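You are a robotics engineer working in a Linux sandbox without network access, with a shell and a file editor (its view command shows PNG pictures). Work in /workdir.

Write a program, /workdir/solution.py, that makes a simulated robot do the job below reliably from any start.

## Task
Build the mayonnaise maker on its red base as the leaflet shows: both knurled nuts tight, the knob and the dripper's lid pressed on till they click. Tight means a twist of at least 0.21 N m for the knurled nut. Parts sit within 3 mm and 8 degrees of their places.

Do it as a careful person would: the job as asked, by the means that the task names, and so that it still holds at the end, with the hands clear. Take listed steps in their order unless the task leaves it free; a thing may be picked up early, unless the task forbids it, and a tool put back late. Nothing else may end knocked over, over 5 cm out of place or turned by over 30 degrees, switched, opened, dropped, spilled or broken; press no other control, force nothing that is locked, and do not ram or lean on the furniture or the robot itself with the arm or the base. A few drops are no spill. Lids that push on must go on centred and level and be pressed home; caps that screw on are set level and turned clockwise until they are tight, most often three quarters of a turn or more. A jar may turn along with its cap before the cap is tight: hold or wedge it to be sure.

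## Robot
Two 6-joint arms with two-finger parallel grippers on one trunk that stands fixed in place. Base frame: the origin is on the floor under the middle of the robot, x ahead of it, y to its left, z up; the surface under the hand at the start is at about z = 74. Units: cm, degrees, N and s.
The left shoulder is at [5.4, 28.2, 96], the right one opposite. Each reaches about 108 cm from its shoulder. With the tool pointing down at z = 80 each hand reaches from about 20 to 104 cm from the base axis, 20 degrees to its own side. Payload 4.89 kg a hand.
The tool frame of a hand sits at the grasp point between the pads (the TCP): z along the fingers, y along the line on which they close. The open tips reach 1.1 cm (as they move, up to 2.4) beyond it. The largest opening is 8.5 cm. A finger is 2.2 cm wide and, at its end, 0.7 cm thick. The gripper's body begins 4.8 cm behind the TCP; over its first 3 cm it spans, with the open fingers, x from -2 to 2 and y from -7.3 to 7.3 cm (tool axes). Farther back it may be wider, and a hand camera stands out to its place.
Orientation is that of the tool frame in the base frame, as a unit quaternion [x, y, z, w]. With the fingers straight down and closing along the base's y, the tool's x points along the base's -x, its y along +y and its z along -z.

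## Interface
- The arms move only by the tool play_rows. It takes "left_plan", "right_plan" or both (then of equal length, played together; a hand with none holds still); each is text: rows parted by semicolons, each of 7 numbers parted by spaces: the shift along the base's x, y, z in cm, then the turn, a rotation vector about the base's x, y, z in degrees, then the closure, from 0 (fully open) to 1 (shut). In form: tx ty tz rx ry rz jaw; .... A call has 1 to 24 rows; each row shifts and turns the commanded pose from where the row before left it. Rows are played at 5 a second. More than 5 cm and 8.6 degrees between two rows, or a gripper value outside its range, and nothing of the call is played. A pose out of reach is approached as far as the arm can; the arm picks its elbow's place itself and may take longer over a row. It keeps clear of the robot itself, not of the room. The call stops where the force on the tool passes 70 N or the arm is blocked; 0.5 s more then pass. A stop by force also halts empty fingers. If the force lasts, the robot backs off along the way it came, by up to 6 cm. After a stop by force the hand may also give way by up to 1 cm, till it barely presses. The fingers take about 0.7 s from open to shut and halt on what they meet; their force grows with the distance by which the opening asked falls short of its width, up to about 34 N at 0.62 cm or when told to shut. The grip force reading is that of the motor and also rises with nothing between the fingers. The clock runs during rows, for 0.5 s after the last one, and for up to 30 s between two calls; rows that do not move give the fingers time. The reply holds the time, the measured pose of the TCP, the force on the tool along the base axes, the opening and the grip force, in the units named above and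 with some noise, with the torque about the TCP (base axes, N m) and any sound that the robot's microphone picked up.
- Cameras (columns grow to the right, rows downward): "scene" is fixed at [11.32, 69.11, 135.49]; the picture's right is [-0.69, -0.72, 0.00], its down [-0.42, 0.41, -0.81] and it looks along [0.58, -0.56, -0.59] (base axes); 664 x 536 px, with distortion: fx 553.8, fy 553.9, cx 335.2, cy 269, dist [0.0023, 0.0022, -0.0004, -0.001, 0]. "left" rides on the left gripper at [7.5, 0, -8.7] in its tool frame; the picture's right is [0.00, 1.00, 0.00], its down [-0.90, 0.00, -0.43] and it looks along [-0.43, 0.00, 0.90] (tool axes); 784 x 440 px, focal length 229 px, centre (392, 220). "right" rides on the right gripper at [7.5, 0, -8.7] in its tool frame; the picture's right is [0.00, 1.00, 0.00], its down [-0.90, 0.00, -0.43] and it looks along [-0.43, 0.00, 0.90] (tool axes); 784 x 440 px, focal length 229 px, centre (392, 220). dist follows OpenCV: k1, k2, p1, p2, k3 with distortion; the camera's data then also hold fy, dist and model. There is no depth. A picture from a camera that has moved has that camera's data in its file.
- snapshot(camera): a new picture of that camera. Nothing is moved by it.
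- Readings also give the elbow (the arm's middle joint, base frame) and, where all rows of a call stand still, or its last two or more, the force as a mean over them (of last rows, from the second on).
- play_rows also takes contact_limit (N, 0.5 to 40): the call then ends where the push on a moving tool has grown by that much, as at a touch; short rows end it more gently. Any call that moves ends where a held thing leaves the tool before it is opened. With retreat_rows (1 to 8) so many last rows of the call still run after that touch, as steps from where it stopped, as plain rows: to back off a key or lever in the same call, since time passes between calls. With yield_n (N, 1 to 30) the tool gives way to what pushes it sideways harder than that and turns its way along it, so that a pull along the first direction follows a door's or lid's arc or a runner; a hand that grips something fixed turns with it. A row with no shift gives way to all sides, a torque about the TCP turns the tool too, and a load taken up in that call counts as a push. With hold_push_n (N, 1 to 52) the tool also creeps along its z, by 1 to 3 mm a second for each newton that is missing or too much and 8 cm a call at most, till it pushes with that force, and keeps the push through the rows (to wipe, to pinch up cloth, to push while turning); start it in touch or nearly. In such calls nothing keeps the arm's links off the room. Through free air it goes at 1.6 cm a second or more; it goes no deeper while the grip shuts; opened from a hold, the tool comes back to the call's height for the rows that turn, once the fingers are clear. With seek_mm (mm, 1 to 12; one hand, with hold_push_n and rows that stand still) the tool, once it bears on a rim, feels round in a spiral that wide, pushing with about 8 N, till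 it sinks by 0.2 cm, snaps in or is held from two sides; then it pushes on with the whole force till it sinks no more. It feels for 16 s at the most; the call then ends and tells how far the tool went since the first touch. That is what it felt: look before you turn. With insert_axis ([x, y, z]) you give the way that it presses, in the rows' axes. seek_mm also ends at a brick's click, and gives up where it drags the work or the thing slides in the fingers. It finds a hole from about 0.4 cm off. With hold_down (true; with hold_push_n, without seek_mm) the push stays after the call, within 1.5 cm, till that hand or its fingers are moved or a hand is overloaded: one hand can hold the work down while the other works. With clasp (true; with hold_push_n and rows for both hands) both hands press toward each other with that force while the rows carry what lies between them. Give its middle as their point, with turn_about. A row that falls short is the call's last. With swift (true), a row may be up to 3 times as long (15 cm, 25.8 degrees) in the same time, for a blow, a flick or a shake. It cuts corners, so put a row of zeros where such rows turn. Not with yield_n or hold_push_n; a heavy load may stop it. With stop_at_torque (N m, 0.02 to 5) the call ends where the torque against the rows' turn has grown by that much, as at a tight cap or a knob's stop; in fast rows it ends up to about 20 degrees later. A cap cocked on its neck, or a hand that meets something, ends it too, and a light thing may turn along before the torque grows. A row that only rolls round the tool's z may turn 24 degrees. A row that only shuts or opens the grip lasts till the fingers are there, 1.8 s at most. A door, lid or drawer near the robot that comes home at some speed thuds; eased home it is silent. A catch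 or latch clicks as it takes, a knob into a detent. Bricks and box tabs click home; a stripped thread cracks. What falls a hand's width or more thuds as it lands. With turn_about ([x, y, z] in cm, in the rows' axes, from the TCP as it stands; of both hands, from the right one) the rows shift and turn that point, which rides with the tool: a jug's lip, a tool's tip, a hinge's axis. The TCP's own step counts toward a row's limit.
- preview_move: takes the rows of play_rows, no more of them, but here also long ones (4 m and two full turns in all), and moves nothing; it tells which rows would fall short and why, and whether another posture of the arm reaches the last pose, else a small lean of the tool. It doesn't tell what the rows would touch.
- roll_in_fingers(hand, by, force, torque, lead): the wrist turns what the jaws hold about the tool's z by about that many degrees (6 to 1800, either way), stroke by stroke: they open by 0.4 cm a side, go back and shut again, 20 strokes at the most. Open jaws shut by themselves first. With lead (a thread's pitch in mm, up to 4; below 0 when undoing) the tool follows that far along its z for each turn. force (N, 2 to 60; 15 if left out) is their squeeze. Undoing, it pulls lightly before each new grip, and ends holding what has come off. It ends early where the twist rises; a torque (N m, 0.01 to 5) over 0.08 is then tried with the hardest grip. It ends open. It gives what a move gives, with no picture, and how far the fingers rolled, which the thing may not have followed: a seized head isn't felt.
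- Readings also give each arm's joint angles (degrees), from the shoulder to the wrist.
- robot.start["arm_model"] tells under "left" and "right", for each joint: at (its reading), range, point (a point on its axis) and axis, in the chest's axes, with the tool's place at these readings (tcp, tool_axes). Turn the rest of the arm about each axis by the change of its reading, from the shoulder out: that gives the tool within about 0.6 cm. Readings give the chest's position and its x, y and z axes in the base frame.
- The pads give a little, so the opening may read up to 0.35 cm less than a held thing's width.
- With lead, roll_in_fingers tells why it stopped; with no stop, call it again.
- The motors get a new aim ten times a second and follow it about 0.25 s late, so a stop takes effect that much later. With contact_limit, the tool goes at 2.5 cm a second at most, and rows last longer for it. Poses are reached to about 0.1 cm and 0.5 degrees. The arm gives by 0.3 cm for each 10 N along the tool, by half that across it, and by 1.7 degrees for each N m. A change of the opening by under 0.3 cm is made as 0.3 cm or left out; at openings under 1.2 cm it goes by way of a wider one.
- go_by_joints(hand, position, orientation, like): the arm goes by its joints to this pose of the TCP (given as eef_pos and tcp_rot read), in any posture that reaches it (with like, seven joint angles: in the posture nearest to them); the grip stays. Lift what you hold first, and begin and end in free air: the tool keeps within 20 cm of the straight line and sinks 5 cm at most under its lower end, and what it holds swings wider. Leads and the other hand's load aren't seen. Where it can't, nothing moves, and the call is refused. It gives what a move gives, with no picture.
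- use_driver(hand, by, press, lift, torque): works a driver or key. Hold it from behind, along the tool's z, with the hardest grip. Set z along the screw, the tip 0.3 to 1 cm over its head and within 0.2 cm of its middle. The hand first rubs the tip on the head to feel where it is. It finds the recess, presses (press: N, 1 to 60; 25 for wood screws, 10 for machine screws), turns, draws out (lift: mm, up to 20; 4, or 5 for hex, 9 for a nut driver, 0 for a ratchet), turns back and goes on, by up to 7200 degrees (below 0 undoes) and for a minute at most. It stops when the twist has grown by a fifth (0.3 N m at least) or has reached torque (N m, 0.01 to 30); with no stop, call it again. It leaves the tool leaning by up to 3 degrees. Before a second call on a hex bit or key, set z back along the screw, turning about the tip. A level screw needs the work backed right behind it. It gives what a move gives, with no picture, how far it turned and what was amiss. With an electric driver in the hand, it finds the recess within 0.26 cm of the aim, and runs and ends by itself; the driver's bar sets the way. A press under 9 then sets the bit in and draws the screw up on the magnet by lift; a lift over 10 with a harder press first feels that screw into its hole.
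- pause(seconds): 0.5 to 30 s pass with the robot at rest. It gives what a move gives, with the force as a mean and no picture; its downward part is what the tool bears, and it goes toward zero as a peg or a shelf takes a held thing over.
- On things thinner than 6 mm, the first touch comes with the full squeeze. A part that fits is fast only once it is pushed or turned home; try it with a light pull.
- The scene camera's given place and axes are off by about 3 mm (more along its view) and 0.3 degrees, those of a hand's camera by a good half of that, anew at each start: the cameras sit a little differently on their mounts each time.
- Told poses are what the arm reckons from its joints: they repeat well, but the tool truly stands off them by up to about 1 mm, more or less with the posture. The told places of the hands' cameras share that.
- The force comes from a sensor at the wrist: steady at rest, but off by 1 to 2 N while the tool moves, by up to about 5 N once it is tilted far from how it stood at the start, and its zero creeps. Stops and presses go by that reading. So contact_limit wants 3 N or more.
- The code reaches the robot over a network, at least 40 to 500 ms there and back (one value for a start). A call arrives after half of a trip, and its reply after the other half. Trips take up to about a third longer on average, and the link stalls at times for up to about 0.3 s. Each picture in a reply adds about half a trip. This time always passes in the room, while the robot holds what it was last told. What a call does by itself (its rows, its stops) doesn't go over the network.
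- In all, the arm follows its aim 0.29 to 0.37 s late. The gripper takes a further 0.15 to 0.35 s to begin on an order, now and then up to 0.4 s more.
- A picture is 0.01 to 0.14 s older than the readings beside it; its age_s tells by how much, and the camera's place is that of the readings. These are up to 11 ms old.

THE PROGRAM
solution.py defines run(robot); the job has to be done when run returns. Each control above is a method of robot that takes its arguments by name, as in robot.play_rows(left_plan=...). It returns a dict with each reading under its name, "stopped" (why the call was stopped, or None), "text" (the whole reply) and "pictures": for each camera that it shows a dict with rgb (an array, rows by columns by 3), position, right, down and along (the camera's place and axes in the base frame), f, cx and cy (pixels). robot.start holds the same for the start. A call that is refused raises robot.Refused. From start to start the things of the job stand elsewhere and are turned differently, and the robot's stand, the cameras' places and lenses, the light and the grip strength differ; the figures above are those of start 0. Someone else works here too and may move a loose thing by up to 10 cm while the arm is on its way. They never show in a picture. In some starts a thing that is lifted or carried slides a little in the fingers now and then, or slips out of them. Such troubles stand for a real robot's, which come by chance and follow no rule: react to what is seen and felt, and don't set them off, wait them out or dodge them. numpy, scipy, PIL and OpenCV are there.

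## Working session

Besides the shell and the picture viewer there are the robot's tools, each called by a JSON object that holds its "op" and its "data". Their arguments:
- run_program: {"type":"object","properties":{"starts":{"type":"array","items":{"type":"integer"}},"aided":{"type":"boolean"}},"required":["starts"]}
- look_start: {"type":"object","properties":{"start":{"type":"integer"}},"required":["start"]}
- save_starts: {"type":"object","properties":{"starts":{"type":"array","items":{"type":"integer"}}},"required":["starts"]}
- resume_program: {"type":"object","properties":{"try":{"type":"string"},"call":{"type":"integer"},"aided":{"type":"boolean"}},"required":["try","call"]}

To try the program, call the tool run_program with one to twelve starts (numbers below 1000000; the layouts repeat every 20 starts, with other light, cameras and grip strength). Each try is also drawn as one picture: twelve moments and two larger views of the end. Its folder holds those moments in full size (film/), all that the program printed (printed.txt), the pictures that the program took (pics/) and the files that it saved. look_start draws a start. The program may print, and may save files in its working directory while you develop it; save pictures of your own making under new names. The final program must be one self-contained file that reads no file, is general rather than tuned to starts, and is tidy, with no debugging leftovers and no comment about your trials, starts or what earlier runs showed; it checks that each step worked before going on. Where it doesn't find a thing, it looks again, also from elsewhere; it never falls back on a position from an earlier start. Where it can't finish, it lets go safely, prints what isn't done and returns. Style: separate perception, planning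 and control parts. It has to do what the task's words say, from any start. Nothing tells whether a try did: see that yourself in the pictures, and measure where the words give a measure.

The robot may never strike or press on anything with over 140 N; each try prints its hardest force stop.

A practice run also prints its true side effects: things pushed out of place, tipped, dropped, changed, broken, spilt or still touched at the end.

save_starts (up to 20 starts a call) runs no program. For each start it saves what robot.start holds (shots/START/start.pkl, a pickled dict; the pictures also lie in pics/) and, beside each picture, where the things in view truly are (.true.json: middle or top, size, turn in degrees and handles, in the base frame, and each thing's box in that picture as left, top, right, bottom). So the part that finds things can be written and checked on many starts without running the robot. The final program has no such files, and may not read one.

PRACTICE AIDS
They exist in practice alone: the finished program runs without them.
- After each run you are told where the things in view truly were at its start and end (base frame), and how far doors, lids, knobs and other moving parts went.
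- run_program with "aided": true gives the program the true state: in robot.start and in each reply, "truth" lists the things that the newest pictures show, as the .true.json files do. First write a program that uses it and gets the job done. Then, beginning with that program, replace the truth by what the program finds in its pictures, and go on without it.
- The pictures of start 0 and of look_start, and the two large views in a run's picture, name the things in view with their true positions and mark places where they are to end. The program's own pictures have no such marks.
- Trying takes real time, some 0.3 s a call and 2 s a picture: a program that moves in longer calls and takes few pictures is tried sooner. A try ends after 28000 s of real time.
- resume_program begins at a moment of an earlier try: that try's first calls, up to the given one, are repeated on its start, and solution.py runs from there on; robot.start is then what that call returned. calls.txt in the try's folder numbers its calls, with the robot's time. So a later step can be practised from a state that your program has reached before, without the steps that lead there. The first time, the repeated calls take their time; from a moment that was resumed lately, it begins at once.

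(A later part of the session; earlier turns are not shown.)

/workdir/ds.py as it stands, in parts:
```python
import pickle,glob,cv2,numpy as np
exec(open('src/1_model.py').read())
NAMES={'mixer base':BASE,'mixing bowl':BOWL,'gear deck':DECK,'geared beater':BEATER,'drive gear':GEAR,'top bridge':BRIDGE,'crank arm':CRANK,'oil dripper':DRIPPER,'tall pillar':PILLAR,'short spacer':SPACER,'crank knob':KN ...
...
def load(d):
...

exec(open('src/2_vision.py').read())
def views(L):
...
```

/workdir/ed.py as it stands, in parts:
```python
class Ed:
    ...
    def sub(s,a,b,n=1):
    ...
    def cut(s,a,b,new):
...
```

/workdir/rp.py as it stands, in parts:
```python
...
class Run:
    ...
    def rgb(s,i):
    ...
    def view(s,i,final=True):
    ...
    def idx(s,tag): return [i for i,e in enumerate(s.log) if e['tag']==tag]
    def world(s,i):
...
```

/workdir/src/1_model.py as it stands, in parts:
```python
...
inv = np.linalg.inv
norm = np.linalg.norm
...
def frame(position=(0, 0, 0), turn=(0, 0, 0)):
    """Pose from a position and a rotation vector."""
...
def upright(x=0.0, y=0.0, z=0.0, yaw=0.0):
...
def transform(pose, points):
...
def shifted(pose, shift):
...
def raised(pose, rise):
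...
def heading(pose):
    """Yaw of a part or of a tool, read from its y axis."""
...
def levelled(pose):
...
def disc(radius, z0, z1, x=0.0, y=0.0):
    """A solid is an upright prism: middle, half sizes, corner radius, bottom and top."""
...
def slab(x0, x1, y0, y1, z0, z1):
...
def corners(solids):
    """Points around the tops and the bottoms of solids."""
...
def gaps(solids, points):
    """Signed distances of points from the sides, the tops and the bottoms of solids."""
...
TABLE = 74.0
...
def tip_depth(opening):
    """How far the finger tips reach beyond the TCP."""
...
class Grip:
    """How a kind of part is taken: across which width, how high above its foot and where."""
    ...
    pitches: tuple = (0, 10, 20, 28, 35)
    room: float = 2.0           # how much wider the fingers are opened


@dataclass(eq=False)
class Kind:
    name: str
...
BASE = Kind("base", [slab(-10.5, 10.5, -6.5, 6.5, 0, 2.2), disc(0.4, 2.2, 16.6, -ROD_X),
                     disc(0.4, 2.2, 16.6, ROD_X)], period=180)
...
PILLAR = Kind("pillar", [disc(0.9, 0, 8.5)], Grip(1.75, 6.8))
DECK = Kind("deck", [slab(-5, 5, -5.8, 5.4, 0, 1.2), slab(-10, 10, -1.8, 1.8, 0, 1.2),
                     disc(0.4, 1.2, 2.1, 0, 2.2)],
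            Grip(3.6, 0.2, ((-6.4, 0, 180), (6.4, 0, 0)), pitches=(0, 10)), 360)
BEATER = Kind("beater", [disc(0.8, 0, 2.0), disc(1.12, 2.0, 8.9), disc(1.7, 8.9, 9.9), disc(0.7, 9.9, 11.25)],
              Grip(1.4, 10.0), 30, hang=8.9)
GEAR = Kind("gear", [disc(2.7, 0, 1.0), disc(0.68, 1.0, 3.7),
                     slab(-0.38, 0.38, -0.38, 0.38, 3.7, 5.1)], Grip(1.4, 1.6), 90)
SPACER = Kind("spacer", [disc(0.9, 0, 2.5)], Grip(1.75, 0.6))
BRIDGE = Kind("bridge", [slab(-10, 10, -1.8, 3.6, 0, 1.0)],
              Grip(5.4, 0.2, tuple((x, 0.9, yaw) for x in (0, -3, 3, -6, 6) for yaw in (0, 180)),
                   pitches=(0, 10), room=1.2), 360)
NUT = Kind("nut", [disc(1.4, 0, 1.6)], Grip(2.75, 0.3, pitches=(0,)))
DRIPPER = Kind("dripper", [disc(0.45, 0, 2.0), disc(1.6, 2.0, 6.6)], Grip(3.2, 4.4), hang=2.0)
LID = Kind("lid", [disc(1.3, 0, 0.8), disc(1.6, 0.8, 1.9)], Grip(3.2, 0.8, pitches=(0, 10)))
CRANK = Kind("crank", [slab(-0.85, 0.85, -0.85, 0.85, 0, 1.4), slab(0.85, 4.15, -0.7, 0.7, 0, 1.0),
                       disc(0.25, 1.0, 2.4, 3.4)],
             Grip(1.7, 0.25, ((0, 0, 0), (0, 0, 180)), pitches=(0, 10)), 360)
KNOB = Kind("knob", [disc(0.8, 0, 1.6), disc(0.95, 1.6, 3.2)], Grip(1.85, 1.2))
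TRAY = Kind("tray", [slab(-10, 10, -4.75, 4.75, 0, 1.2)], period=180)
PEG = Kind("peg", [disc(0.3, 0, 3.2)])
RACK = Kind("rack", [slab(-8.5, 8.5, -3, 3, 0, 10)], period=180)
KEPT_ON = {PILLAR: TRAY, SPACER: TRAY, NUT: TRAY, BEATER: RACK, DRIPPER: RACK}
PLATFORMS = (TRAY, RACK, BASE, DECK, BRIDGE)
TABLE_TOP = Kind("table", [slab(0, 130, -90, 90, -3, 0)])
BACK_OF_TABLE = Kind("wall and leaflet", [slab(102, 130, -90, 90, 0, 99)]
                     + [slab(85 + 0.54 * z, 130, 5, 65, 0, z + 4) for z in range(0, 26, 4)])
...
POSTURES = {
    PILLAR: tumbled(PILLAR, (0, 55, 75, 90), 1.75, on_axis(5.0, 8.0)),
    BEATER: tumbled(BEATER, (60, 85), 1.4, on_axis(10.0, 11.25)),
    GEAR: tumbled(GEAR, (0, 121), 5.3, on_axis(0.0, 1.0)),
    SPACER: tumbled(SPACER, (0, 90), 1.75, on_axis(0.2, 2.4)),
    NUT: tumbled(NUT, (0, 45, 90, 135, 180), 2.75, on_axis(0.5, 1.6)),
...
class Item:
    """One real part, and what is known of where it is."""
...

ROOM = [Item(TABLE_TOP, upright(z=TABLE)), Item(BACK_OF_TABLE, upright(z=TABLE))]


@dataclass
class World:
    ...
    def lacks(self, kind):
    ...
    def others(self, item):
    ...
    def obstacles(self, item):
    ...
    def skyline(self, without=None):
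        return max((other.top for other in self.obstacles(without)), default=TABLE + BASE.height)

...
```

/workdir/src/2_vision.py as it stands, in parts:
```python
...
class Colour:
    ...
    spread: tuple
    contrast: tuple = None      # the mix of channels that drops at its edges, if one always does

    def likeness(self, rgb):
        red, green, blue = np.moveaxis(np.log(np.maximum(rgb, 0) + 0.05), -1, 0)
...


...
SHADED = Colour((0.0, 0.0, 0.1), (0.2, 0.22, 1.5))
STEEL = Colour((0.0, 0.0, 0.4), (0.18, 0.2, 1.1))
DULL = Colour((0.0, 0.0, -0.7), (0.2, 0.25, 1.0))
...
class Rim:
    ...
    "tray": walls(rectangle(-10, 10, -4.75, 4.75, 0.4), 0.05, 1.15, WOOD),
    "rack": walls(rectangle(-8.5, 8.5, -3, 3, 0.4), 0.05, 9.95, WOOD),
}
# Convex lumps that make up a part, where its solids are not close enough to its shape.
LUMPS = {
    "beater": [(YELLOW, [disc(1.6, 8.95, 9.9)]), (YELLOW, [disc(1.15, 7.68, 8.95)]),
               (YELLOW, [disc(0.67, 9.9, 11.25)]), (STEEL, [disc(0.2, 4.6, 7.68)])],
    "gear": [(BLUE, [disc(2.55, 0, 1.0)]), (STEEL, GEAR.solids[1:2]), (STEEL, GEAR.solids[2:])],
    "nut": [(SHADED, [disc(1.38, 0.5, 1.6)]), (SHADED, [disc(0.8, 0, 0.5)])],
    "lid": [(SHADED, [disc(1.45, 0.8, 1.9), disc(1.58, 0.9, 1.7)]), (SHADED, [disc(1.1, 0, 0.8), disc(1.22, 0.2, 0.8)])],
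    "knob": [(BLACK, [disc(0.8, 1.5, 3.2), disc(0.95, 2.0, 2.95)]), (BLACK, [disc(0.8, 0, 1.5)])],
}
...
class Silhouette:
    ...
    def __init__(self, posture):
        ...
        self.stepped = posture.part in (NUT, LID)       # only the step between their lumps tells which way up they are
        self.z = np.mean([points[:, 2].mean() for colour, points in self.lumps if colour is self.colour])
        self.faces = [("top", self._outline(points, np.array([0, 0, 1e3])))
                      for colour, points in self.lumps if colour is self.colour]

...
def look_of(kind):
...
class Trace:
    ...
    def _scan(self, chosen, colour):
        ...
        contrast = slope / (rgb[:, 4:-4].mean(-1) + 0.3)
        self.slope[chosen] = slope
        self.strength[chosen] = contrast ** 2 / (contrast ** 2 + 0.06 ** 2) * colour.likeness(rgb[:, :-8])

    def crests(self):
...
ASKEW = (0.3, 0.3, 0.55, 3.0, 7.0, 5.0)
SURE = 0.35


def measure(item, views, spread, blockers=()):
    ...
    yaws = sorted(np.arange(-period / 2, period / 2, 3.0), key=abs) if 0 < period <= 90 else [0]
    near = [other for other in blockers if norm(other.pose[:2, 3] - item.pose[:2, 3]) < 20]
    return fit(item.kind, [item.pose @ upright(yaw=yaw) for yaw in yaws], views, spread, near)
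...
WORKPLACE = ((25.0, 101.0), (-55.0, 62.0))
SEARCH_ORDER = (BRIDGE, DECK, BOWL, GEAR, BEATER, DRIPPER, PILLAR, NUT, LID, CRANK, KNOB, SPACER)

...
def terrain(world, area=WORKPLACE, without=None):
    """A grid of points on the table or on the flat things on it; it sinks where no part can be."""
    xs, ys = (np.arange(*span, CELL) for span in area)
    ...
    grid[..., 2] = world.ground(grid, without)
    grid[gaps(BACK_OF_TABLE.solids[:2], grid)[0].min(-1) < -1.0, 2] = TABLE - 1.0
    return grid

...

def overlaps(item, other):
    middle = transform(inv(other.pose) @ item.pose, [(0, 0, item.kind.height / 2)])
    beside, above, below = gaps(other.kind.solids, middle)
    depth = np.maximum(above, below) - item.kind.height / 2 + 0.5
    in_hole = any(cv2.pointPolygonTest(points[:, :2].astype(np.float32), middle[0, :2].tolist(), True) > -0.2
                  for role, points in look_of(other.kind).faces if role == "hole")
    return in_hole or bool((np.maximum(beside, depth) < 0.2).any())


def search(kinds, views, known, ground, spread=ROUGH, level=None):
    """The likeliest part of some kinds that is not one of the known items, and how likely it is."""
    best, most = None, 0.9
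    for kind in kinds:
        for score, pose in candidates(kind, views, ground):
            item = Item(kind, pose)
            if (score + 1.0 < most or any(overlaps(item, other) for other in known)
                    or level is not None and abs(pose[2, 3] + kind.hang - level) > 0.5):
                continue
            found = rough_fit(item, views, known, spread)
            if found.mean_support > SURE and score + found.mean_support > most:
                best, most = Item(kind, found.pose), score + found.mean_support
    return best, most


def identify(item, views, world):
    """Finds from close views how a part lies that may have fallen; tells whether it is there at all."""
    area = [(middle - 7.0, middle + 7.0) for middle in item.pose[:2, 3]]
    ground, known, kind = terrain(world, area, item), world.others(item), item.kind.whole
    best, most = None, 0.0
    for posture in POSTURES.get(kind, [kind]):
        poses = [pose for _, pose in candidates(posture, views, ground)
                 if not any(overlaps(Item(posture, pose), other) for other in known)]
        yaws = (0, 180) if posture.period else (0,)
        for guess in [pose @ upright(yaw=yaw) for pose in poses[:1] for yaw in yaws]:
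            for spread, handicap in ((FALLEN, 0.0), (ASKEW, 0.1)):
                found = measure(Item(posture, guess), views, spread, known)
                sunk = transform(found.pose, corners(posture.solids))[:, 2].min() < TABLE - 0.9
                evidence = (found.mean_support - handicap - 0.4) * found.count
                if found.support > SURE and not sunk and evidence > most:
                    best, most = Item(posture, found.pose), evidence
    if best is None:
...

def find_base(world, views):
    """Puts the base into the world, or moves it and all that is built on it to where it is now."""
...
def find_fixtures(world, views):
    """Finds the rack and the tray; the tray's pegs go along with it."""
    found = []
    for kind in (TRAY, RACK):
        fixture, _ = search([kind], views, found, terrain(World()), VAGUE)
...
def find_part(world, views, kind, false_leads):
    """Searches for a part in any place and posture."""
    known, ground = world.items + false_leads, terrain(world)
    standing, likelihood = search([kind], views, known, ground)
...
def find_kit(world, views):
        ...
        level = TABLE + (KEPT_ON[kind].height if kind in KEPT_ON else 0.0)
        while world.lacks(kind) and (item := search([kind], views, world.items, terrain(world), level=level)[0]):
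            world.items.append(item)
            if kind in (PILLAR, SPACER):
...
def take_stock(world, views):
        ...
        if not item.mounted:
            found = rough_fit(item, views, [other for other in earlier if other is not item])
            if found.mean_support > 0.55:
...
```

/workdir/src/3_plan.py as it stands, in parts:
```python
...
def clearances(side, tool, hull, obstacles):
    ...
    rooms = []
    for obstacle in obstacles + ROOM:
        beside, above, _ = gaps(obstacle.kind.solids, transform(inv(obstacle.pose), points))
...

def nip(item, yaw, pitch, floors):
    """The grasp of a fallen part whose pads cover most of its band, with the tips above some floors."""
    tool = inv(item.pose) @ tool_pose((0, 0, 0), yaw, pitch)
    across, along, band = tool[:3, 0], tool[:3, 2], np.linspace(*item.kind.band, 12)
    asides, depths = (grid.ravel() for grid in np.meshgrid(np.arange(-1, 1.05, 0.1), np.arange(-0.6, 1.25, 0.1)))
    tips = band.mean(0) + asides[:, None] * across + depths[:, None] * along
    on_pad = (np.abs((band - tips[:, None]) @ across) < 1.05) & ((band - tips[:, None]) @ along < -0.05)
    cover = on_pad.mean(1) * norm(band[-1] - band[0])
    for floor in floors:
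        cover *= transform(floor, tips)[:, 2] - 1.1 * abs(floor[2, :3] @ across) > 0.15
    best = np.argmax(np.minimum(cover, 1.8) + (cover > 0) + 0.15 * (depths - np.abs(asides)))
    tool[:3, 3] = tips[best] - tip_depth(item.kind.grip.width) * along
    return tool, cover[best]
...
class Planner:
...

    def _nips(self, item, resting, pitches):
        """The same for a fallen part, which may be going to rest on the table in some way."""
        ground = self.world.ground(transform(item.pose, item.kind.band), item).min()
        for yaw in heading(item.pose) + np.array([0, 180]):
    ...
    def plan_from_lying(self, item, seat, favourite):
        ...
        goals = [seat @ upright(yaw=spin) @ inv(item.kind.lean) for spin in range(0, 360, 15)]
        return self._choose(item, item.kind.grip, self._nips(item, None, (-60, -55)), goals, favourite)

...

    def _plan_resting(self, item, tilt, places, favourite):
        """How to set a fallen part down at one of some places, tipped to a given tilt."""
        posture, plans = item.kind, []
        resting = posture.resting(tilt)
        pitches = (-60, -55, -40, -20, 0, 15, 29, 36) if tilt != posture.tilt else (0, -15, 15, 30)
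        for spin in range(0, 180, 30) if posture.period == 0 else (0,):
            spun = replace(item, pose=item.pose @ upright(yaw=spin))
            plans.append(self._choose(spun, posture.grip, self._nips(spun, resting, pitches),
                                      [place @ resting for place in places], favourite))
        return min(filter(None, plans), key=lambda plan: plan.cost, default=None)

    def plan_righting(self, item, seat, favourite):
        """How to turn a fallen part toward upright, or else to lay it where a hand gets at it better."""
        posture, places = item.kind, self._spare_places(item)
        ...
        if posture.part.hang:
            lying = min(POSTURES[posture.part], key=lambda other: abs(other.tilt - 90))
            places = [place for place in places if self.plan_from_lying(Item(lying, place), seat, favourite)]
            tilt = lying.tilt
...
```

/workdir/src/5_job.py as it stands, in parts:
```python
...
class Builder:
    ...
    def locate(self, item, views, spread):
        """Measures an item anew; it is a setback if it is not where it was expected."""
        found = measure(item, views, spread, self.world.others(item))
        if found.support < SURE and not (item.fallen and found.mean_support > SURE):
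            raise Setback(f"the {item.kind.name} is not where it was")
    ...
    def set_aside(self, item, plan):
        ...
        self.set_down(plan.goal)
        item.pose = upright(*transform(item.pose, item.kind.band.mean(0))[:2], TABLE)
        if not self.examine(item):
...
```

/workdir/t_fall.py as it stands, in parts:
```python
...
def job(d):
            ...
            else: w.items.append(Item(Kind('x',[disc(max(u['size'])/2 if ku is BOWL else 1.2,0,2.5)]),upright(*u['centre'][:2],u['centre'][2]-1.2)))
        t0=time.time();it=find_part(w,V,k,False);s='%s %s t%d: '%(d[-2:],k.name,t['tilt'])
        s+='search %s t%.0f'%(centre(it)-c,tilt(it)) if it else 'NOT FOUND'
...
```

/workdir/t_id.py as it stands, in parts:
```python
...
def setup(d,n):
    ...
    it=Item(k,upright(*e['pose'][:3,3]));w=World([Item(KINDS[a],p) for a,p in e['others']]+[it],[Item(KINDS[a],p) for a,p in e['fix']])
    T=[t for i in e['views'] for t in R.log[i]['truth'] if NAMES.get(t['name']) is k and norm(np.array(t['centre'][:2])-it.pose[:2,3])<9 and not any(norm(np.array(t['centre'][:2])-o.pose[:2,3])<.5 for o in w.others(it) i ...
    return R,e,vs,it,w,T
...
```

View /workdir/v/a.png

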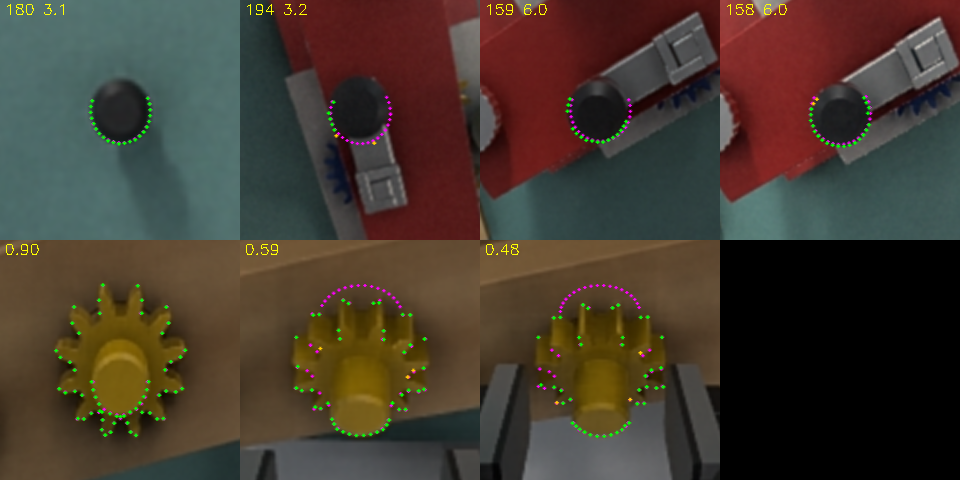

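```bash
cd /workdir && cat > t_idd.py <<'EOF'
from t_id import *
for a in sys.argv[1:]:
    d,n=glob.glob('runs/%s_start*%s'%(a[:3],a[3:].split('/')[0]))[0],int(a.split('/')[1])
    R,e,vs,it,w,T=setup(d,n);print(a,[(t['centre'],t['tilt']) for t in T[:1]])
    area=[(m-7,m+7) for m in it.pose[:2,3]];ground=terrain(w,area,it)
    for P in POSTURES[it.kind]:
        C=candidates(P,vs,ground);print(' ',getattr(P,'tilt','U'),[('%.2f'%s,p[:2,3].round(1).tolist(),round(heading(p))) for s,p in C[:2]])
        for s,p in C[:1]:
            for yaw in (0,180):
                for sp in (FALLEN,ASKEW):
                    f=measure(Item(P,p@upright(yaw=yaw)),vs,sp,w.others(it))
                    if f.mean_support>.3: print('      ',yaw,sp is ASKEW,np.array(f.shares),f.count,centre(Item(P,f.pose)))
EOF
python3 t_idd.py 02350/10 02350/19 02352/0 02355/0
```

```text
02350/10 [([44.3, -36.7, 74.8], 90)]
  60 [('0.69', [44.6, -36.7], 150)]
       0 False [0.34 0.24 0.32] 339 [ 44.19 -36.69  75.31]
       0 True [0.62 0.46 0.32] 351 [ 44.25 -36.69  75.16]
  90 [('0.73', [44.4, -36.7], 150)]
       0 False [0.61 0.51 0.32] 352 [ 44.3  -36.67  75.02]
       0 True [0.63 0.51 0.3 ] 353 [ 44.29 -36.66  75.06]
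  60 [('0.66', [44.4, -36.7], 150)]
       0 True [0.43 0.35 0.33] 322 [ 44.1  -36.61  75.87]
  90 [('0.63', [44.6, -36.7], 150)]
  0 [('0.67', [45.0, -36.9], 150)]
       0 False [0.4  0.28 0.26] 308 [ 44.93 -36.91  75.36]
       0 True [0.44 0.45 0.26] 288 [ 44.82 -36.84  75.4 ]
  180 [('0.69', [44.8, -36.9], 150)]
       0 True [0.57 0.18 0.21] 299 [ 44.75 -36.98  74.72]
       180 False [0.35 0.45 0.16] 291 [ 44.58 -36.82  74.77]
       180 True [0.56 0.31 0.18] 284 [ 45.13 -36.8   74.15]
02350/19 [([46.6, -6.9, 75.5], 121)]
  0 [('0.47', [45.6, -5.9], 20)]
  121 [('0.65', [44.8, -4.5], 120), ('0.65', [45.8, -6.5], -60)]
02352/0 [([81.0, -3.0, 75.4], 85)]
  60 [('0.47', [84.3, -1.3], 30), ('0.46', [82.5, -2.9], -130)]
  85 [('0.70', [85.9, -2.3], 10), ('0.63', [83.3, -1.9], 150)]
       0 False [0.78 0.78 0.  ] 361 [80.85 -3.01 75.72]
       0 True [0.79 0.81 0.  ] 360 [80.82 -3.   75.82]
02355/0 [([68.0, 7.0, 76.6], 68)]
  60 [('0.56', [57.6, 12.3], -90)]
  85 [('0.37', [60.0, 13.1], -20), ('0.37', [57.0, 12.9], -160)]
```

```bash
cd /workdir && grep -h "identify pillar.*True 90" runs/023*/notes.txt | cut -c1-110; python3 - <<'EOF'
import json,glob
for f in sorted(glob.glob('shots/*/pics/*scene*.true.json'))[:20]:
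    T=json.load(open(f));T=T if isinstance(T,list) else T.get('things',T)
    print(f.split('/')[1],[ (t['name'],t.get('centre'),t.get('yaw')) for t in T if 'leaf' in t['name'] or 'base' in t['name'] or 'stand' in t['name']])
EOF
```

```text
  585.7 #317    identify pillar [95, 96, 97] True 90 at [84.81 11.27 74.98] tilt 90 err [15.81 30.07 -4.42] tr
  694.0 #334    identify pillar [100, 101, 102] True 90 at [54.61 37.03 74.92] tilt 98
 1479.4 #660    identify pillar [173, 174, 175] True 90 at [83.38 16.35 74.93] tilt 91 err [10.88 35.15 -4.47]
 1061.9 #508    identify pillar [134, 135, 136] True 90 at [85.02 15.5  75.05] tilt 90 err [12.12 30.   -4.35]
  424.5 #236    identify pillar [78, 79, 80] True 90 at [85.37 12.58 74.93] tilt 90 err [14.87 24.08 -4.47] tr
  635.5 #347    identify pillar [112, 113, 114] True 90 at [51.7  37.21 74.88] tilt 82 err [-18.8   48.71  -4.
0 [('mixer base', [64.6, 10.6, 82.3], -91.0)]
1 [('mixer base', [65.4, 13.1, 82.3], -97.0)]
10 [('mixer base', [63.3, 13.1, 82.3], -88.0)]
11 [('mixer base', [64.4, 12.1, 82.3], -102.0)]
12 [('mixer base', [65.4, 12.4, 82.3], -95.0)]
13 [('mixer base', [60.8, 11.5, 82.3], -82.0)]
14 [('mixer base', [62.2, 11.4, 82.3], -83.0)]
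15 [('mixer base', [60.7, 12.7, 82.3], -78.0)]
16 [('mixer base', [60.1, 13.6, 82.3], -88.0)]
17 [('mixer base', [62.9, 11.2, 82.3], -78.0)]
18 [('mixer base', [60.3, 11.1, 82.3], -76.0)]
19 [('mixer base', [67.1, 12.5, 82.3], -92.0)]
2 [('mixer base', [66.2, 11.0, 82.3], -91.0)]
3 [('mixer base', [61.7, 11.7, 82.3], -89.0)]
4 [('mixer base', [62.4, 12.0, 82.3], -92.0)]
5 [('mixer base', [60.5, 13.8, 82.3], -92.0)]
6 [('mixer base', [63.0, 10.9, 82.3], -78.0)]
7 [('mixer base', [62.6, 12.2, 82.3], -81.0)]
8 [('mixer base', [62.8, 11.8, 82.3], -82.0)]
9 [('mixer base', [62.1, 10.8, 82.3], -90.0)]
```

```bash
cd /workdir && cat drops.py | head -30; grep -l "left the tool" runs/*/notes.txt | tr '\n' ' '; for f in $(grep -l "left the tool" runs/*/notes.txt); do echo "-- $f"; grep -B4 -m3 "STOPPED.*left the tool" $f | cut -c1-120 | grep -v "fit.*CLOSE"; done 2>/dev/null | head -90
```

```text
import sys,glob,re,pickle,numpy as np
for d in sorted(sum((glob.glob(a) for a in sys.argv[1:]),[])):
    N=open(d+'/notes.txt').read().splitlines();L=pickle.load(open(d+'/log.pkl','rb'))['log']
    for i,l in enumerate(N):
        if 'STOPPED' in l and 'left the tool' in l:
            c=int(l.split()[1][1:]);j=max(k for k,e in enumerate(L) if e['call']<c);e=L[j]
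            st=[x for x in N[:i] if '=====' in x][-1].split()[-1];g=[x for x in N[:i] if 'GRIPPED' in x][-1]
            T=[t for t in L[min(j+2,len(L)-1)]['truth']+L[min(j+5,len(L)-1)]['truth'] if st in t['name'].split()[-1] or st==t['name'].split()[0]]
            print(d[5:],st,'t',l.split()[0],'gripped at',g.split()[0],'calls after',c-int(g.split()[1][1:]),re.search(r'row \d+',l).group(0),'thud' if 'thud' in N[i-1] else '','last view',e['tag'],e['pose'][:3,3].round(1),'->',sorted({(tuple(t['centre']),t['tilt']) for t in T}))
runs/015_start23/notes.txt runs/018_start33/notes.txt runs/018_start37/notes.txt runs/018_start39/notes.txt runs/018_start42/notes.txt runs/018_start44/notes.txt runs/023_start51/notes.txt runs/023_start57/notes.txt -- runs/015_start23/notes.txt
  924.3 #611    inexact [ 0.05 -0.02  0.04] [-0.34 -0.46  0.03]
  924.3 #611     -> left pitch 0 yaw 1 -> -89
  925.8 #613   fit nut GRIPPED [160] sup 0.80 n 61 moved [-0.01 -0.04  0.  ] [ 0. -0.  0.] err [ 0.01 -0.06 -0.06] 0.0 t
  929.7 #615   heard: thud
  929.7 #615   STOPPED play_rows stopped in row 6 (left hand): the held thing left the tool; the commanded pose is now t
-- runs/018_start33/notes.txt
  165.5 #102     -> left pitch 20 yaw -30 -> -67
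  167.2 #104   fit pillar GRIPPED [38] sup 0.91 n 39 moved [ 0.02  0.03 -0.  ] [-0.  0.  0.] err [-0.    0.13  0.05] 0.0
  170.5 #106   STOPPED play_rows stopped in row 5 (left hand): the held thing left the tool; the commanded pose is now t
-- runs/018_start37/notes.txt
  564.0 #346    fit bridge SLID [112] sup 0.90 n 108 moved [0.01 0.   0.01] [-0. -0.  0.] err [-0.05 -0.   -0.04] 0.2 ti
  567.5 #348    fit bridge SLID [113] sup 0.94 n 108 moved [-0.  0.  0.] [-0.  0. -0.] err [-0.01  0.01 -0.02] 0.1 tilt 
  570.1 #349   STOPPED play_rows stopped in row 7 (left hand): the held thing left the tool; the commanded pose is now t
-- runs/018_start39/notes.txt
  312.4 #171     -> right pitch 10 yaw 75 -> 88
  314.9 #173   fit deck GRIPPED [61] sup 0.82 n 137 moved [-0.03  0.01  0.03] [0.  0.1 0. ] err [-0.02  0.01  0.12] -0.1
  317.0 #174   STOPPED play_rows stopped in row 5 (right hand): the held thing left the tool; the commanded pose is now 
-- runs/018_start42/notes.txt
  208.1 #102     -> left pitch 20 yaw -45 -> -61
  210.2 #104   fit pillar GRIPPED [38] sup 0.81 n 42 moved [ 0.04 -0.09 -0.  ] [0. 0. 0.] err [ 0.08 -0.08  0.03] 0.0 ti
  214.8 #106   STOPPED play_rows stopped in row 5 (left hand): the held thing left the tool; the commanded pose is now t
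-- runs/018_start44/notes.txt
 1107.0 #428   fit lid SLID [137] sup 0.54 n 45 moved [-0.01  0.02  0.02] [-0. -0.  0.] err [ 0.07  0.04 -0.08] 0.0 tilt
 1107.0 #428   fit lid TWISTED [137] sup 0.63 n 45 moved [-0.01 -0.11 -0.05] [-3.9  0.1 -0. ] err [ 0.06 -0.09 -0.14] 0.
 1107.0 #428   locate_host
 1109.7 #429    heard: thud
 1109.7 #429    STOPPED play_rows stopped in row 6 (left hand): the held thing left the tool; the commanded pose is now 
-- runs/023_start51/notes.txt
  632.9 #301   close_in crank right pitch 29 yaw 149 -> pitch -61 yaw 1 cost 17.1 to [ 44.  -28.   75.2]
  650.4 #307    fit crank 90 STRAYED [79] [0.53] 115 moved [-0.01 -0.02 -0.05] [-0.  -0.  -0.6] at [ 43.65 -19.22  74.9 
  653.0 #309    fit crank 90 STRAYED [79, 80] [0.5  0.46] 213 moved [ 0.01 -0.    0.01] [-0.1  0.1 -0.4] at [ 43.65 -19.
  655.8 #311   fit crank 90 GRIPPED [81] [0.51] 72 moved [-0.01 -0.03  0.  ] [-0.  0. -0.] at [ 43.64 -19.26  74.91] til
  659.6 #313   STOPPED play_rows stopped in row 4 (right hand): the held thing left the tool; the commanded pose is now 
-- runs/023_start57/notes.txt
  130.8 #70   close_in pillar left pitch 28 yaw -30 -> pitch 28 yaw -48 cost 3.7 to [61.12 19.51 76.16]
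  143.7 #80   fit pillar GRIPPED [31] sup 0.88 n 41 moved [ 0.07 -0.15  0.01] [ 0.  0. -0.] err [-0.04 -0.    0.02] 0.0 
  147.2 #82   STOPPED play_rows stopped in row 5 (left hand): the held thing left the tool; the commanded pose is now th
```

```bash
cd /workdir && cat ed.py && python3 - <<'EOF'
from ed import Ed
with Ed('1_model.py') as e:
    e.sub('''    room: float = 2.0           # how much wider the fingers are opened
''','''    room: float = 2.0           # how much wider the fingers are opened
    band: np.ndarray = None     # of a fallen part: the ends of the line on which fingers that close along y take it
''')
    e.cut('KEPT_ON = {','@dataclass(eq=False)\nclass Step','''SHEET = Kind("leaflet", [slab(0.54 * z, 40, -28, 28, 0, z + 3) for z in range(0, 28, 3)])
ROOM = Kind("table and wall", [slab(0, 130, -90, 90, -3, 0), slab(102, 130, -90, 90, 0, 99)])
KEPT_ON = {PILLAR: TRAY, SPACER: TRAY, NUT: TRAY, BEATER: RACK, DRIPPER: RACK}
PLATFORMS = (TRAY, RACK, BASE, DECK, BRIDGE)


@dataclass(eq=False)
class Posture(Kind):
    """A way in which a part may come to lie when it falls. Its frame is level, on the ground under it."""
    part: Kind = None
    lean: np.ndarray = None     # the pose of the part in that frame
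    tilt: float = 0.0           # how far the part is tipped over about y
    spare_grips: list = None    # good enough to fetch it out of a corner

    @property
    def whole(self):
        return self.part

    def resting(self, tilt):
        """The pose of its frame where the part is tipped to another tilt and set on the ground."""
        turned = frame(turn=(0, tilt - self.tilt, 0))
        return raised(turned, -transform(turned @ self.lean, corners(self.part.solids))[:, 2].min())


def tumbled(kind, tilts, *grips, first=np.eye(4)):
    """The postures of a part that is turned in some way first, and then tipped over by several angles."""
    postures = []
    for tilt in tilts:
        lean = frame(turn=(0, tilt, 0)) @ first
        points = transform(lean, corners(kind.solids))
        middle = transform(lean, np.mean(grips[0].band, axis=0)) if kind.hang else (points.min(0) + points.max(0)) / 2
        lean = shifted(lean, -np.r_[middle[:2], points[:, 2].min()])
        boxes = [transform(lean, corners([solid])) for solid in kind.solids]
        solids = [slab(*np.c_[box.min(0), box.max(0)].ravel()) for box in boxes]
        period = 0 if tilt % 180 == 0 and not kind.keyed else 360
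        grip, *spare = (replace(grip, band=transform(lean, grip.band)) for grip in grips)
        postures.append(Posture(kind.name, solids, grip, period, 0.0, kind, lean, tilt, spare))
    return postures


def across(width, z0, z1, pitches=(0, -15, 15, 30, -30)):
    """A grip across a round stretch of a fallen part."""
    return Grip(width, 0.0, pitches=pitches, room=1.4, band=[(0, 0, z0), (0, 0, z1)])


CRANK_ENDS = replace(across(5.0, 0, 0), band=[(1.65, -0.7, 0.75), (1.65, 0.7, 0.75)])
POSTURES = {
    PILLAR: [PILLAR] + tumbled(PILLAR, (55, 75, 90), across(1.75, 5.0, 8.0), across(1.75, 3.0, 5.5),
                               across(1.75, 1.0, 3.5)),
    BEATER: tumbled(BEATER, (60, 85), across(1.4, 10.0, 11.25), across(0.4, 5.2, 7.1, (0,)),
                    across(3.3, 8.6, 10.2)),
    GEAR: [GEAR] + tumbled(GEAR, (121,), across(5.3, 0.0, 1.0)),
    SPACER: tumbled(SPACER, (0, 90), across(1.75, 0.2, 2.4)),
    NUT: tumbled(NUT, (0, 45, 90, 135, 180), across(2.75, 0.5, 1.6)),
    DRIPPER: tumbled(DRIPPER, (60, 90, 180), across(3.2, 4.4, 6.5), across(3.2, 2.2, 4.4)),
    LID: tumbled(LID, (0, 60, 90, 135, 180), across(3.2, 0.8, 1.9)),
    CRANK: [CRANK] + tumbled(CRANK, (60, 90), CRANK_ENDS, first=upright(yaw=90))
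    + tumbled(CRANK, (60, 90), CRANK_ENDS, first=upright(yaw=-90))
    + tumbled(CRANK, (180,), CRANK_ENDS, first=upright(yaw=90) @ frame(turn=(0, 14, 0))),
    KNOB: tumbled(KNOB, (0, 87, 180), across(1.85, 1.9, 3.0)),
}


''')
    e.sub('''ROOM = [Item(TABLE_TOP, upright(z=TABLE)), Item(BACK_OF_TABLE, upright(z=TABLE))]


''','')
    e.sub('''        return max((other.top for other in self.obstacles(without)), default=TABLE + BASE.height)''',
'''        return max((other.top for other in self.obstacles(without) if other.kind is not SHEET),
                   default=TABLE + BASE.height)''')
with Ed('2_vision.py') as e:
    e.sub('''STEEL = Colour(''','''PAPER = Colour((0.0, 0.0, 0.1), (0.2, 0.22, 1.5), (2.0, -1.0, -1.0))
STEEL = Colour(''')
    e.sub('''0.05, 9.95, WOOD),
''','''0.05, 9.95, WOOD),
    "leaflet": [Rim("foot", rectangle(0, 1, -20, 20, 0.8), 0.1, PAPER)],
''')
    e.sub('''    "knob": [(BLACK, [disc(0.8, 1.5''','''    "crank": [(SHADED, [solid]) for solid in CRANK.solids],
    "knob": [(BLACK, [disc(0.8, 1.5''')
    e.sub('''SURE = 0.35
''','''FOOT_LINE = (1.5, 0.01, 0.05, 0.01, 0.01, 2.5)
FAINT, SURE = 0.2, 0.35
''')
    e.sub('''    near = [other for other in blockers if norm(other.pose[:2, 3] - item.pose[:2, 3]) < 20]''',
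'''    near = [other for other in blockers if norm(other.pose[:2, 3] - item.pose[:2, 3]) < 20 and other.kind is not SHEET]''')
    e.sub('''    """A grid of points on the table or on the flat things on it; it sinks where no part can be."""''','''    """A grid of points on the table or on the flat things on it."""''')
    e.sub('''    grid[gaps(BACK_OF_TABLE.solids[:2], grid)[0].min(-1) < -1.0, 2] = TABLE - 1.0
''','''    for sheet in (item for item in world.fixtures if item.kind is SHEET):
        grid[gaps(SHEET.solids[:1], transform(inv(sheet.pose), grid))[0][..., 0] < 0, 2] = TABLE - 1.0
''')
    e.sub('''    """A grid of points on the table or on the flat things on it."""''','''    """A grid of points on the table or on the flat things on it; it sinks where no part can be."""''')
    e.cut('def overlaps(','def find_base(','''def overlaps(item, other):
    """Whether an item would be inside another one, or is only a hole in it."""
    if other.kind is PEG or other.kind is RACK and item.kind.hang:
        return False
    middle = transform(inv(other.pose) @ item.pose, [(0, 0, item.kind.height / 2)])
    beside, above, below = gaps(other.kind.solids, middle)
    depth = np.maximum(above, below) - item.kind.height / 2 + 0.5
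    in_hole = any(cv2.pointPolygonTest(points[:, :2].astype(np.float32), middle[0, :2].tolist(), True) > -0.2
                  for role, points in look_of(other.kind).faces if role == "hole")
    return in_hole or bool((np.maximum(beside, depth) < 0.2).any())


def possible(item, known):
    sunk = transform(item.pose, corners(item.kind.solids))[:, 2].min() < TABLE - 0.9
    return not sunk and not any(overlaps(item, other) for other in known)


def search(kinds, views, known, ground, spread=ROUGH, level=None):
    """The likeliest part of some kinds that is not one of the known items, and how likely it is."""
    best, most = None, 0.9
    for kind in kinds:
        for score, pose in candidates(kind, views, ground):
            if (score + 1.0 < most or not possible(Item(kind, pose), known)
                    or level is not None and abs(pose[2, 3] + kind.hang - level) > 0.5):
                continue
            found = rough_fit(Item(kind, pose), views, known, spread)
            item = Item(kind, found.pose)
            if found.mean_support > FAINT and score + found.mean_support > most and possible(item, known):
                best, most = item, score + found.mean_support
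    return best, most


def identify(item, views, world):
    """Finds from close views how a part lies that may have fallen; tells whether it is there at all."""
    area = [(middle - 7.0, middle + 7.0) for middle in item.pose[:2, 3]]
    ground, known, kind = terrain(world, area, item), world.obstacles(item), item.kind.whole
    best, most = None, 0.0
    for posture in POSTURES.get(kind, [kind]):
        poses = [pose for _, pose in candidates(posture, views, ground) if possible(Item(posture, pose), known)]
        poses = poses[:2] + [item.pose] * (item.kind is posture)
        for guess in [pose @ upright(yaw=yaw) for pose in poses for yaw in (0, 180)[:1 + (posture.period == 360)]]:
            for spread, handicap in ((FALLEN, 0.0), (ASKEW, 0.1)):
                found = measure(Item(posture, guess), views, spread, known)
                evidence = (found.mean_support - handicap - SURE) * found.count
                if found.support > FAINT and evidence > most and possible(Item(posture, found.pose), known):
                    best, most = Item(posture, found.pose), evidence
    if best is None:
        return False
    if best.fallen and (best.pose @ best.kind.lean)[2, 2] > np.cos(np.radians(5)):
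        best = Item(kind, levelled(best.pose @ best.kind.lean))
    item.kind, item.pose = best.kind, best.pose
    return True


''')
    e.sub('''    """Finds the rack and the tray; the tray's pegs go along with it."""
    found = []
''','''    """Finds the leaflet, the tray and the rack; the tray's pegs go along with it."""
    sheet = Item(SHEET, upright(*LEAFLET_STAND, TABLE))
    found = [Item(SHEET, rough_fit(sheet, views, world.items, FOOT_LINE).pose)]
''')
    e.sub('''SEARCH_ORDER = (''','''LEAFLET_STAND = (84.0, 33.0)
SEARCH_ORDER = (''')
    e.sub('''    known, ground = world.items + false_leads, terrain(world)''','''    known, ground = world.obstacles(None) + false_leads, terrain(world)''')
    e.sub('''        while world.lacks(kind) and (item := search([kind], views, world.items, terrain(world), level=level)[0]):
''','''        while world.lacks(kind):
            item, _ = search([kind], views, world.obstacles(None), terrain(world), level=level)
            if item is None:
                break
''')
    e.sub('''[other for other in earlier if other is not item])''','''[other for other in earlier if other is not item] + world.fixtures)''')
with Ed('3_plan.py') as e:
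    e.sub('obstacles + ROOM:','obstacles + [Item(ROOM, upright(z=TABLE))]:')
    e.sub('def nip(item, yaw, pitch, floors):','def nip(item, grip, yaw, pitch, floors):')
    e.sub('''    across, along, band = tool[:3, 0], tool[:3, 2], np.linspace(*item.kind.band, 12)''','''    aside, along, band = tool[:3, 0], tool[:3, 2], np.linspace(*grip.band, 12)''')
    e.sub('asides[:, None] * across','asides[:, None] * aside');e.sub('@ across) < 1.05','@ aside) < 1.05');e.sub('floor[2, :3] @ across)','floor[2, :3] @ aside)')
    e.sub('tip_depth(item.kind.grip.width) * along','tip_depth(grip.width) * along')
    e.sub('def _nips(self, item, resting, pitches):','def _nips(self, item, grip, resting, pitches):')
    e.sub('transform(item.pose, item.kind.band), item).min()','transform(item.pose, grip.band), item).min()')
    e.sub('nip(item, yaw, pitch, floors)\n                    if','nip(item, grip, yaw, pitch, floors)\n                    if')
    e.sub('''        return self._choose(item, item.kind.grip, self._nips(item, None, (-60, -55)), goals, favourite)''',
'''        grip = item.kind.grip
        return self._choose(item, grip, self._nips(item, grip, None, (-60, -55)), goals, favourite)''')
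    e.cut('    def _plan_resting(','    def plan_righting(','''    def _plan_resting(self, item, tilt, places, favourite):
        """How to set a fallen part down at one of some places, tipped to a given tilt."""
        posture, plans = item.kind, []
        resting, turning = posture.resting(tilt), abs(tilt - posture.tilt) > 30
        for grip in [posture.grip] + ([] if turning else posture.spare_grips):
            pitches = (-60, -55, -40, -20, 0, 15, 29, 36) if turning else grip.pitches
            for spin in range(0, 180, 30) if posture.period == 0 else (0,):
                spun = replace(item, pose=item.pose @ upright(yaw=spin))
                plans.append(self._choose(spun, grip, self._nips(spun, grip, resting, pitches),
                                          [place @ resting for place in places], favourite))
        return min(filter(None, plans), key=lambda plan: plan.cost, default=None)

''')
    e.sub('''            lying = min(POSTURES[posture.part], key=lambda other: abs(other.tilt - 90))
''','''            lying = min(POSTURES[posture.part], key=lambda other: abs(other.tilt - 90))
''')
with Ed('5_job.py') as e:
    e.sub('''        found = measure(item, views, spread, self.world.others(item))
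        if found.support < SURE and not (item.fallen and found.mean_support > SURE):''','''        found = measure(item, views, spread, self.world.obstacles(item))
        if found.support < FAINT or found.mean_support < SURE:''')
    e.sub('item.kind.band.mean(0)','item.kind.grip.band.mean(0)')
EOF
export OMP_NUM_THREADS=1 OPENBLAS_NUM_THREADS=1; python3 - <<'EOF'
from rp import *
for d in sorted(glob.glob('runs/023*')+glob.glob('runs/018*'))[::2]:
    R=Run(d);V=[R.view(i) for i in R.idx('survey')[:6]];w=World();find_base(w,V)
    f=rough_fit(Item(SHEET,upright(*LEAFLET_STAND,TABLE)),V,w.items,FOOT_LINE);print(d,f.pose[:3,3],'%.1f'%heading(f.pose),np.array(f.shares),f.count)
EOF
```

```text
class Ed:
    def __init__(s,p): s.p='/workdir/src/'+p;s.s=open(s.p).read()
    def __enter__(s): return s
    def __exit__(s,t,*a):
        if t is None: open(s.p,'w').write(s.s)
    def sub(s,a,b,n=1):
        assert s.s.count(a)>=1,'missing: '+a
        assert n!=1 or s.s.count(a)==1,'ambiguous: '+a
        s.s=s.s.replace(a,b,n)
    def cut(s,a,b,new):
        i=s.s.index(a);j=s.s.index(b,i) if b else len(s.s);s.s=s.s[:i]+new+s.s[j:]
runs/018_start33 [85.38 33.   73.98] 0.9 [0.74 0.52] 94
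runs/018_start35 [84.01 33.   74.  ] -0.4 [0.84 0.63] 94
runs/018_start37 [83.37 33.   74.01] 3.3 [0.84 0.73] 96
runs/018_start39 [84.99 33.   74.05] 0.6 [0.64 0.62] 95
runs/018_start41 [84.32 33.   74.  ] 2.1 [0.69 0.6 ] 95
runs/018_start44 [84.74 33.   73.99] -2.5 [0.68 0.43] 94
runs/023_start46 [85.   33.   73.97] -1.9 [0.68 0.68] 95
runs/023_start50 [83.81 33.   74.  ] -3.5 [0.91 0.71] 96
runs/023_start52 [85.3  33.   73.99] 0.9 [0.87 0.83] 94
runs/023_start54 [84.43 33.   73.99] 1.2 [0.63 0.68] 95
runs/023_start56 [84.89 33.   73.98] 2.4 [0.86 0.67] 95
```

```bash
cd /workdir && python3 - <<'EOF'
s=open('t_id.py').read()
s=s.replace("    T=[t for i in e['views']","    if not any(f.kind is SHEET for f in w.fixtures): w.fixtures.append(Item(SHEET,rough_fit(Item(SHEET,upright(*LEAFLET_STAND,TABLE)),[R.view(i) for i in R.idx('survey')[:6]],[],FOOT_LINE).pose))\n    T=[t for i in e['views']")
open('t_id.py','w').write(s)
EOF
export OMP_NUM_THREADS=1 OPENBLAS_NUM_THREADS=1; time python3 t_id.py 'runs/023*'; grep "^ok" v/id.txt | awk '{print $3,$5,$7,$8,$9,$10,$11}' | sort | head -70 | column -c 200
```

```text
02346/9 nut true None got 90 [0.53 0.65 0.79] n247 err None 2s
02346/10 nut true None got 178 [0.55 0.45 0.37] n336 err None 2s
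02346/11 nut true None got 89 [0.66 0.38 0.54] n251 err None 3s
02346/12 nut true None got 0 [0.95 0.88 0.92] n207 err None 2s
02347/4 spacer true None got 0 [0.97 0.89 0.95] n96 err None 1s
02347/5 gear true None got 0 [0.88 0.81 0.66] n336 err None 10s
02347/7 pillar true None got 1 [0.96 0.88 0.92] n156 err None 5s
02347/10 nut true None got 90 [0.56 0.57 0.28] n247 err None 2s
02347/12 nut true None got 90 [0.6  0.51 0.34] n252 err None 2s
02350/0 beater true 0 NONE at [ 1.67  0.42 -3.19] 2s
02350/1 beater true 0 NONE at [ 2.13  5.56 -2.81] 3s
02350/5 lid true None got 180 [0.81 0.74 0.73] n356 err None 5s
02350/6 beater true 0 NONE at [-0.09  0.06 -2.43] 2s
02350/18 gear true 121 NONE at [ 2.27 -2.6   1.5 ] 9s
02350/19 gear true 121 NONE at [ 0.36 -0.39  1.38] 8s
02350/24 nut true None got 90 [0.53 0.38 0.45] n245 err None 5s
02350/25 gear true 120 NONE at [-0.05 -0.52  1.59] 8s
02351/14 nut true None got 89 [0.52 0.55 0.23] n242 err None 3s
02351/16 nut true None got 90 [0.63 0.56 0.37] n254 err None 3s
02355/0 beater true 68 NONE at [4.76 0.29 0.57] 1s
02355/3 beater true 68 NONE at [4.59 0.28 0.96] 1s
56 of 77
real	2m25.037s
user	4m21.800s
sys	0m21.416s
bash: column: command not found
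```

```bash
cd /workdir && python3 - <<'EOF'
from ed import Ed
with Ed('2_vision.py') as e:
    e.sub('''if one always does
''','''if one always does
    ragged: int = 1             # on a toothed outline: for how many points the tip of a tooth stands
''')
    e.sub('''        self.slope[chosen] = slope
        self.strength[chosen] = contrast ** 2 / (contrast ** 2 + 0.06 ** 2) * colour.likeness(rgb[:, :-8])
''','''        strength = contrast ** 2 / (contrast ** 2 + 0.06 ** 2) * colour.likeness(rgb[:, :-8])
        self.slope[chosen] = maximum_filter1d(slope, colour.ragged, axis=0)
        self.strength[chosen] = maximum_filter1d(strength, colour.ragged, axis=0)
''')
    e.sub('(BLUE, [disc(2.55, 0, 1.0)]), (STEEL, GEAR.solids[1:2]), (STEEL, GEAR.solids[2:])','(replace(BLUE, ragged=7), [disc(2.68, 0, 1.0)]), (SHADED, GEAR.solids[1:2]), (SHADED, GEAR.solids[2:])')
    e.sub('(YELLOW, [disc(1.6, 8.95, 9.9)])','(replace(YELLOW, ragged=7), [disc(1.68, 8.95, 9.9)])')
    e.sub('''for colour, points in self.lumps if colour is self.colour])''','''for colour, points in self.lumps if colour.middle == self.colour.middle])''')
    e.sub('''for colour, points in self.lumps if colour is self.colour]
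''','''for colour, points in self.lumps if colour.middle == self.colour.middle]
''')
with Ed('1_model.py') as e:
    e.sub('BEATER: tumbled(','BEATER: [BEATER] + tumbled(');e.sub('DRIPPER: tumbled(','DRIPPER: [DRIPPER] + tumbled(')
with Ed('3_plan.py') as e:
    e.sub('min(POSTURES[posture.part], key','min(POSTURES[posture.part][1:], key')
EOF
python3 t_idd.py 02350/19 02350/18 02350/25 02352/0 | cut -c1-150
```

```text
02350/19 [([46.6, -6.9, 75.5], 121)]
  U [('0.50', [45.6, -5.9], 0)]
  121 [('0.65', [44.6, -4.5], 130), ('0.65', [46.0, -6.3], -50)]
02350/18 [([46.6, -6.9, 75.5], 121)]
  U [('0.50', [45.7, -5.9], 0)]
  121 [('0.65', [44.5, -4.3], 130), ('0.64', [45.9, -6.3], -60)]
02350/25 [([46.0, -8.4, 75.6], 120)]
  U [('0.47', [45.8, -6.9], 0)]
  121 [('0.66', [45.8, -7.7], -80), ('0.65', [45.4, -5.5], 100)]
       0 False [0.5  0.77 0.67] 428 [45.94 -8.36 75.59]
       0 True [0.48 0.82 0.67] 428 [45.95 -8.36 75.59]
02352/0 [([81.0, -3.0, 75.4], 85)]
  U []
  60 [('0.47', [84.3, -1.3], 30), ('0.46', [82.5, -2.9], -130)]
  85 [('0.68', [85.9, -2.3], 10), ('0.63', [83.3, -1.9], 150)]
       0 False [0.79 0.81 0.  ] 366 [80.83 -3.01 75.73]
       0 True [0.8  0.81 0.  ] 365 [80.82 -3.   75.79]
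```

```bash
cd /workdir && sed -i 's/^FALLEN = .*/FALLEN = (0.45, 0.45, 0.06, 0.3, 1.0, 10.0)/' src/2_vision.py && export OMP_NUM_THREADS=1 OPENBLAS_NUM_THREADS=1; time python3 t_id.py 'runs/023*' 'runs/022*' | grep -v "true None"; sed -i 's/it=find_part(w,V,k,False)/it=find_part(w,V,k,[])/' t_fall.py; time python3 t_fall.py 'runs/021*' | cut -c1-150
```

```text
02355/0 beater true 68 NONE at [4.76 0.29 0.57] 2s
02355/3 beater true 68 NONE at [4.59 0.28 0.96] 2s
74 of 89
real	2m55.223s
user	5m19.104s
sys	0m22.915s
multiprocessing.pool.RemoteTraceback: 
"""
Traceback (most recent call last):
  File "/workdir/t_fall.py", line 21, in job
    t0=time.time();it=find_part(w,V,k,[]);s='%s %s t%d: '%(d[-2:],k.name,t['tilt'])
                      ~~~~~~~~~^^^^^^^^^^
  File "<string>", line 620, in find_part
  File "<string>", line 551, in search
  File "<string>", line 543, in possible
  File "<string>", line 543, in <genexpr>
  File "<string>", line 537, in overlaps
  File "<string>", line 183, in look_of
  File "<string>", line 133, in __init__
KeyError: 'x'
"""

The above exception was the direct cause of the following exception:

Traceback (most recent call last):
  File "/workdir/t_fall.py", line 32, in <module>
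    for o,ims in p.imap(job,sorted(sum((glob.glob(a) for a in sys.argv[1:]),[]))): print(*o,sep='\n',flush=True);I+=ims
                 ~~~~~~^^^^^^^^^^^^^^^^^^^^^^^^^^^^^^^^^^^^^^^^^^^^^^^^^^^^^^^^^^
KeyError: 'x'

real	0m17.340s
user	0m32.542s
sys	0m1.269s
```

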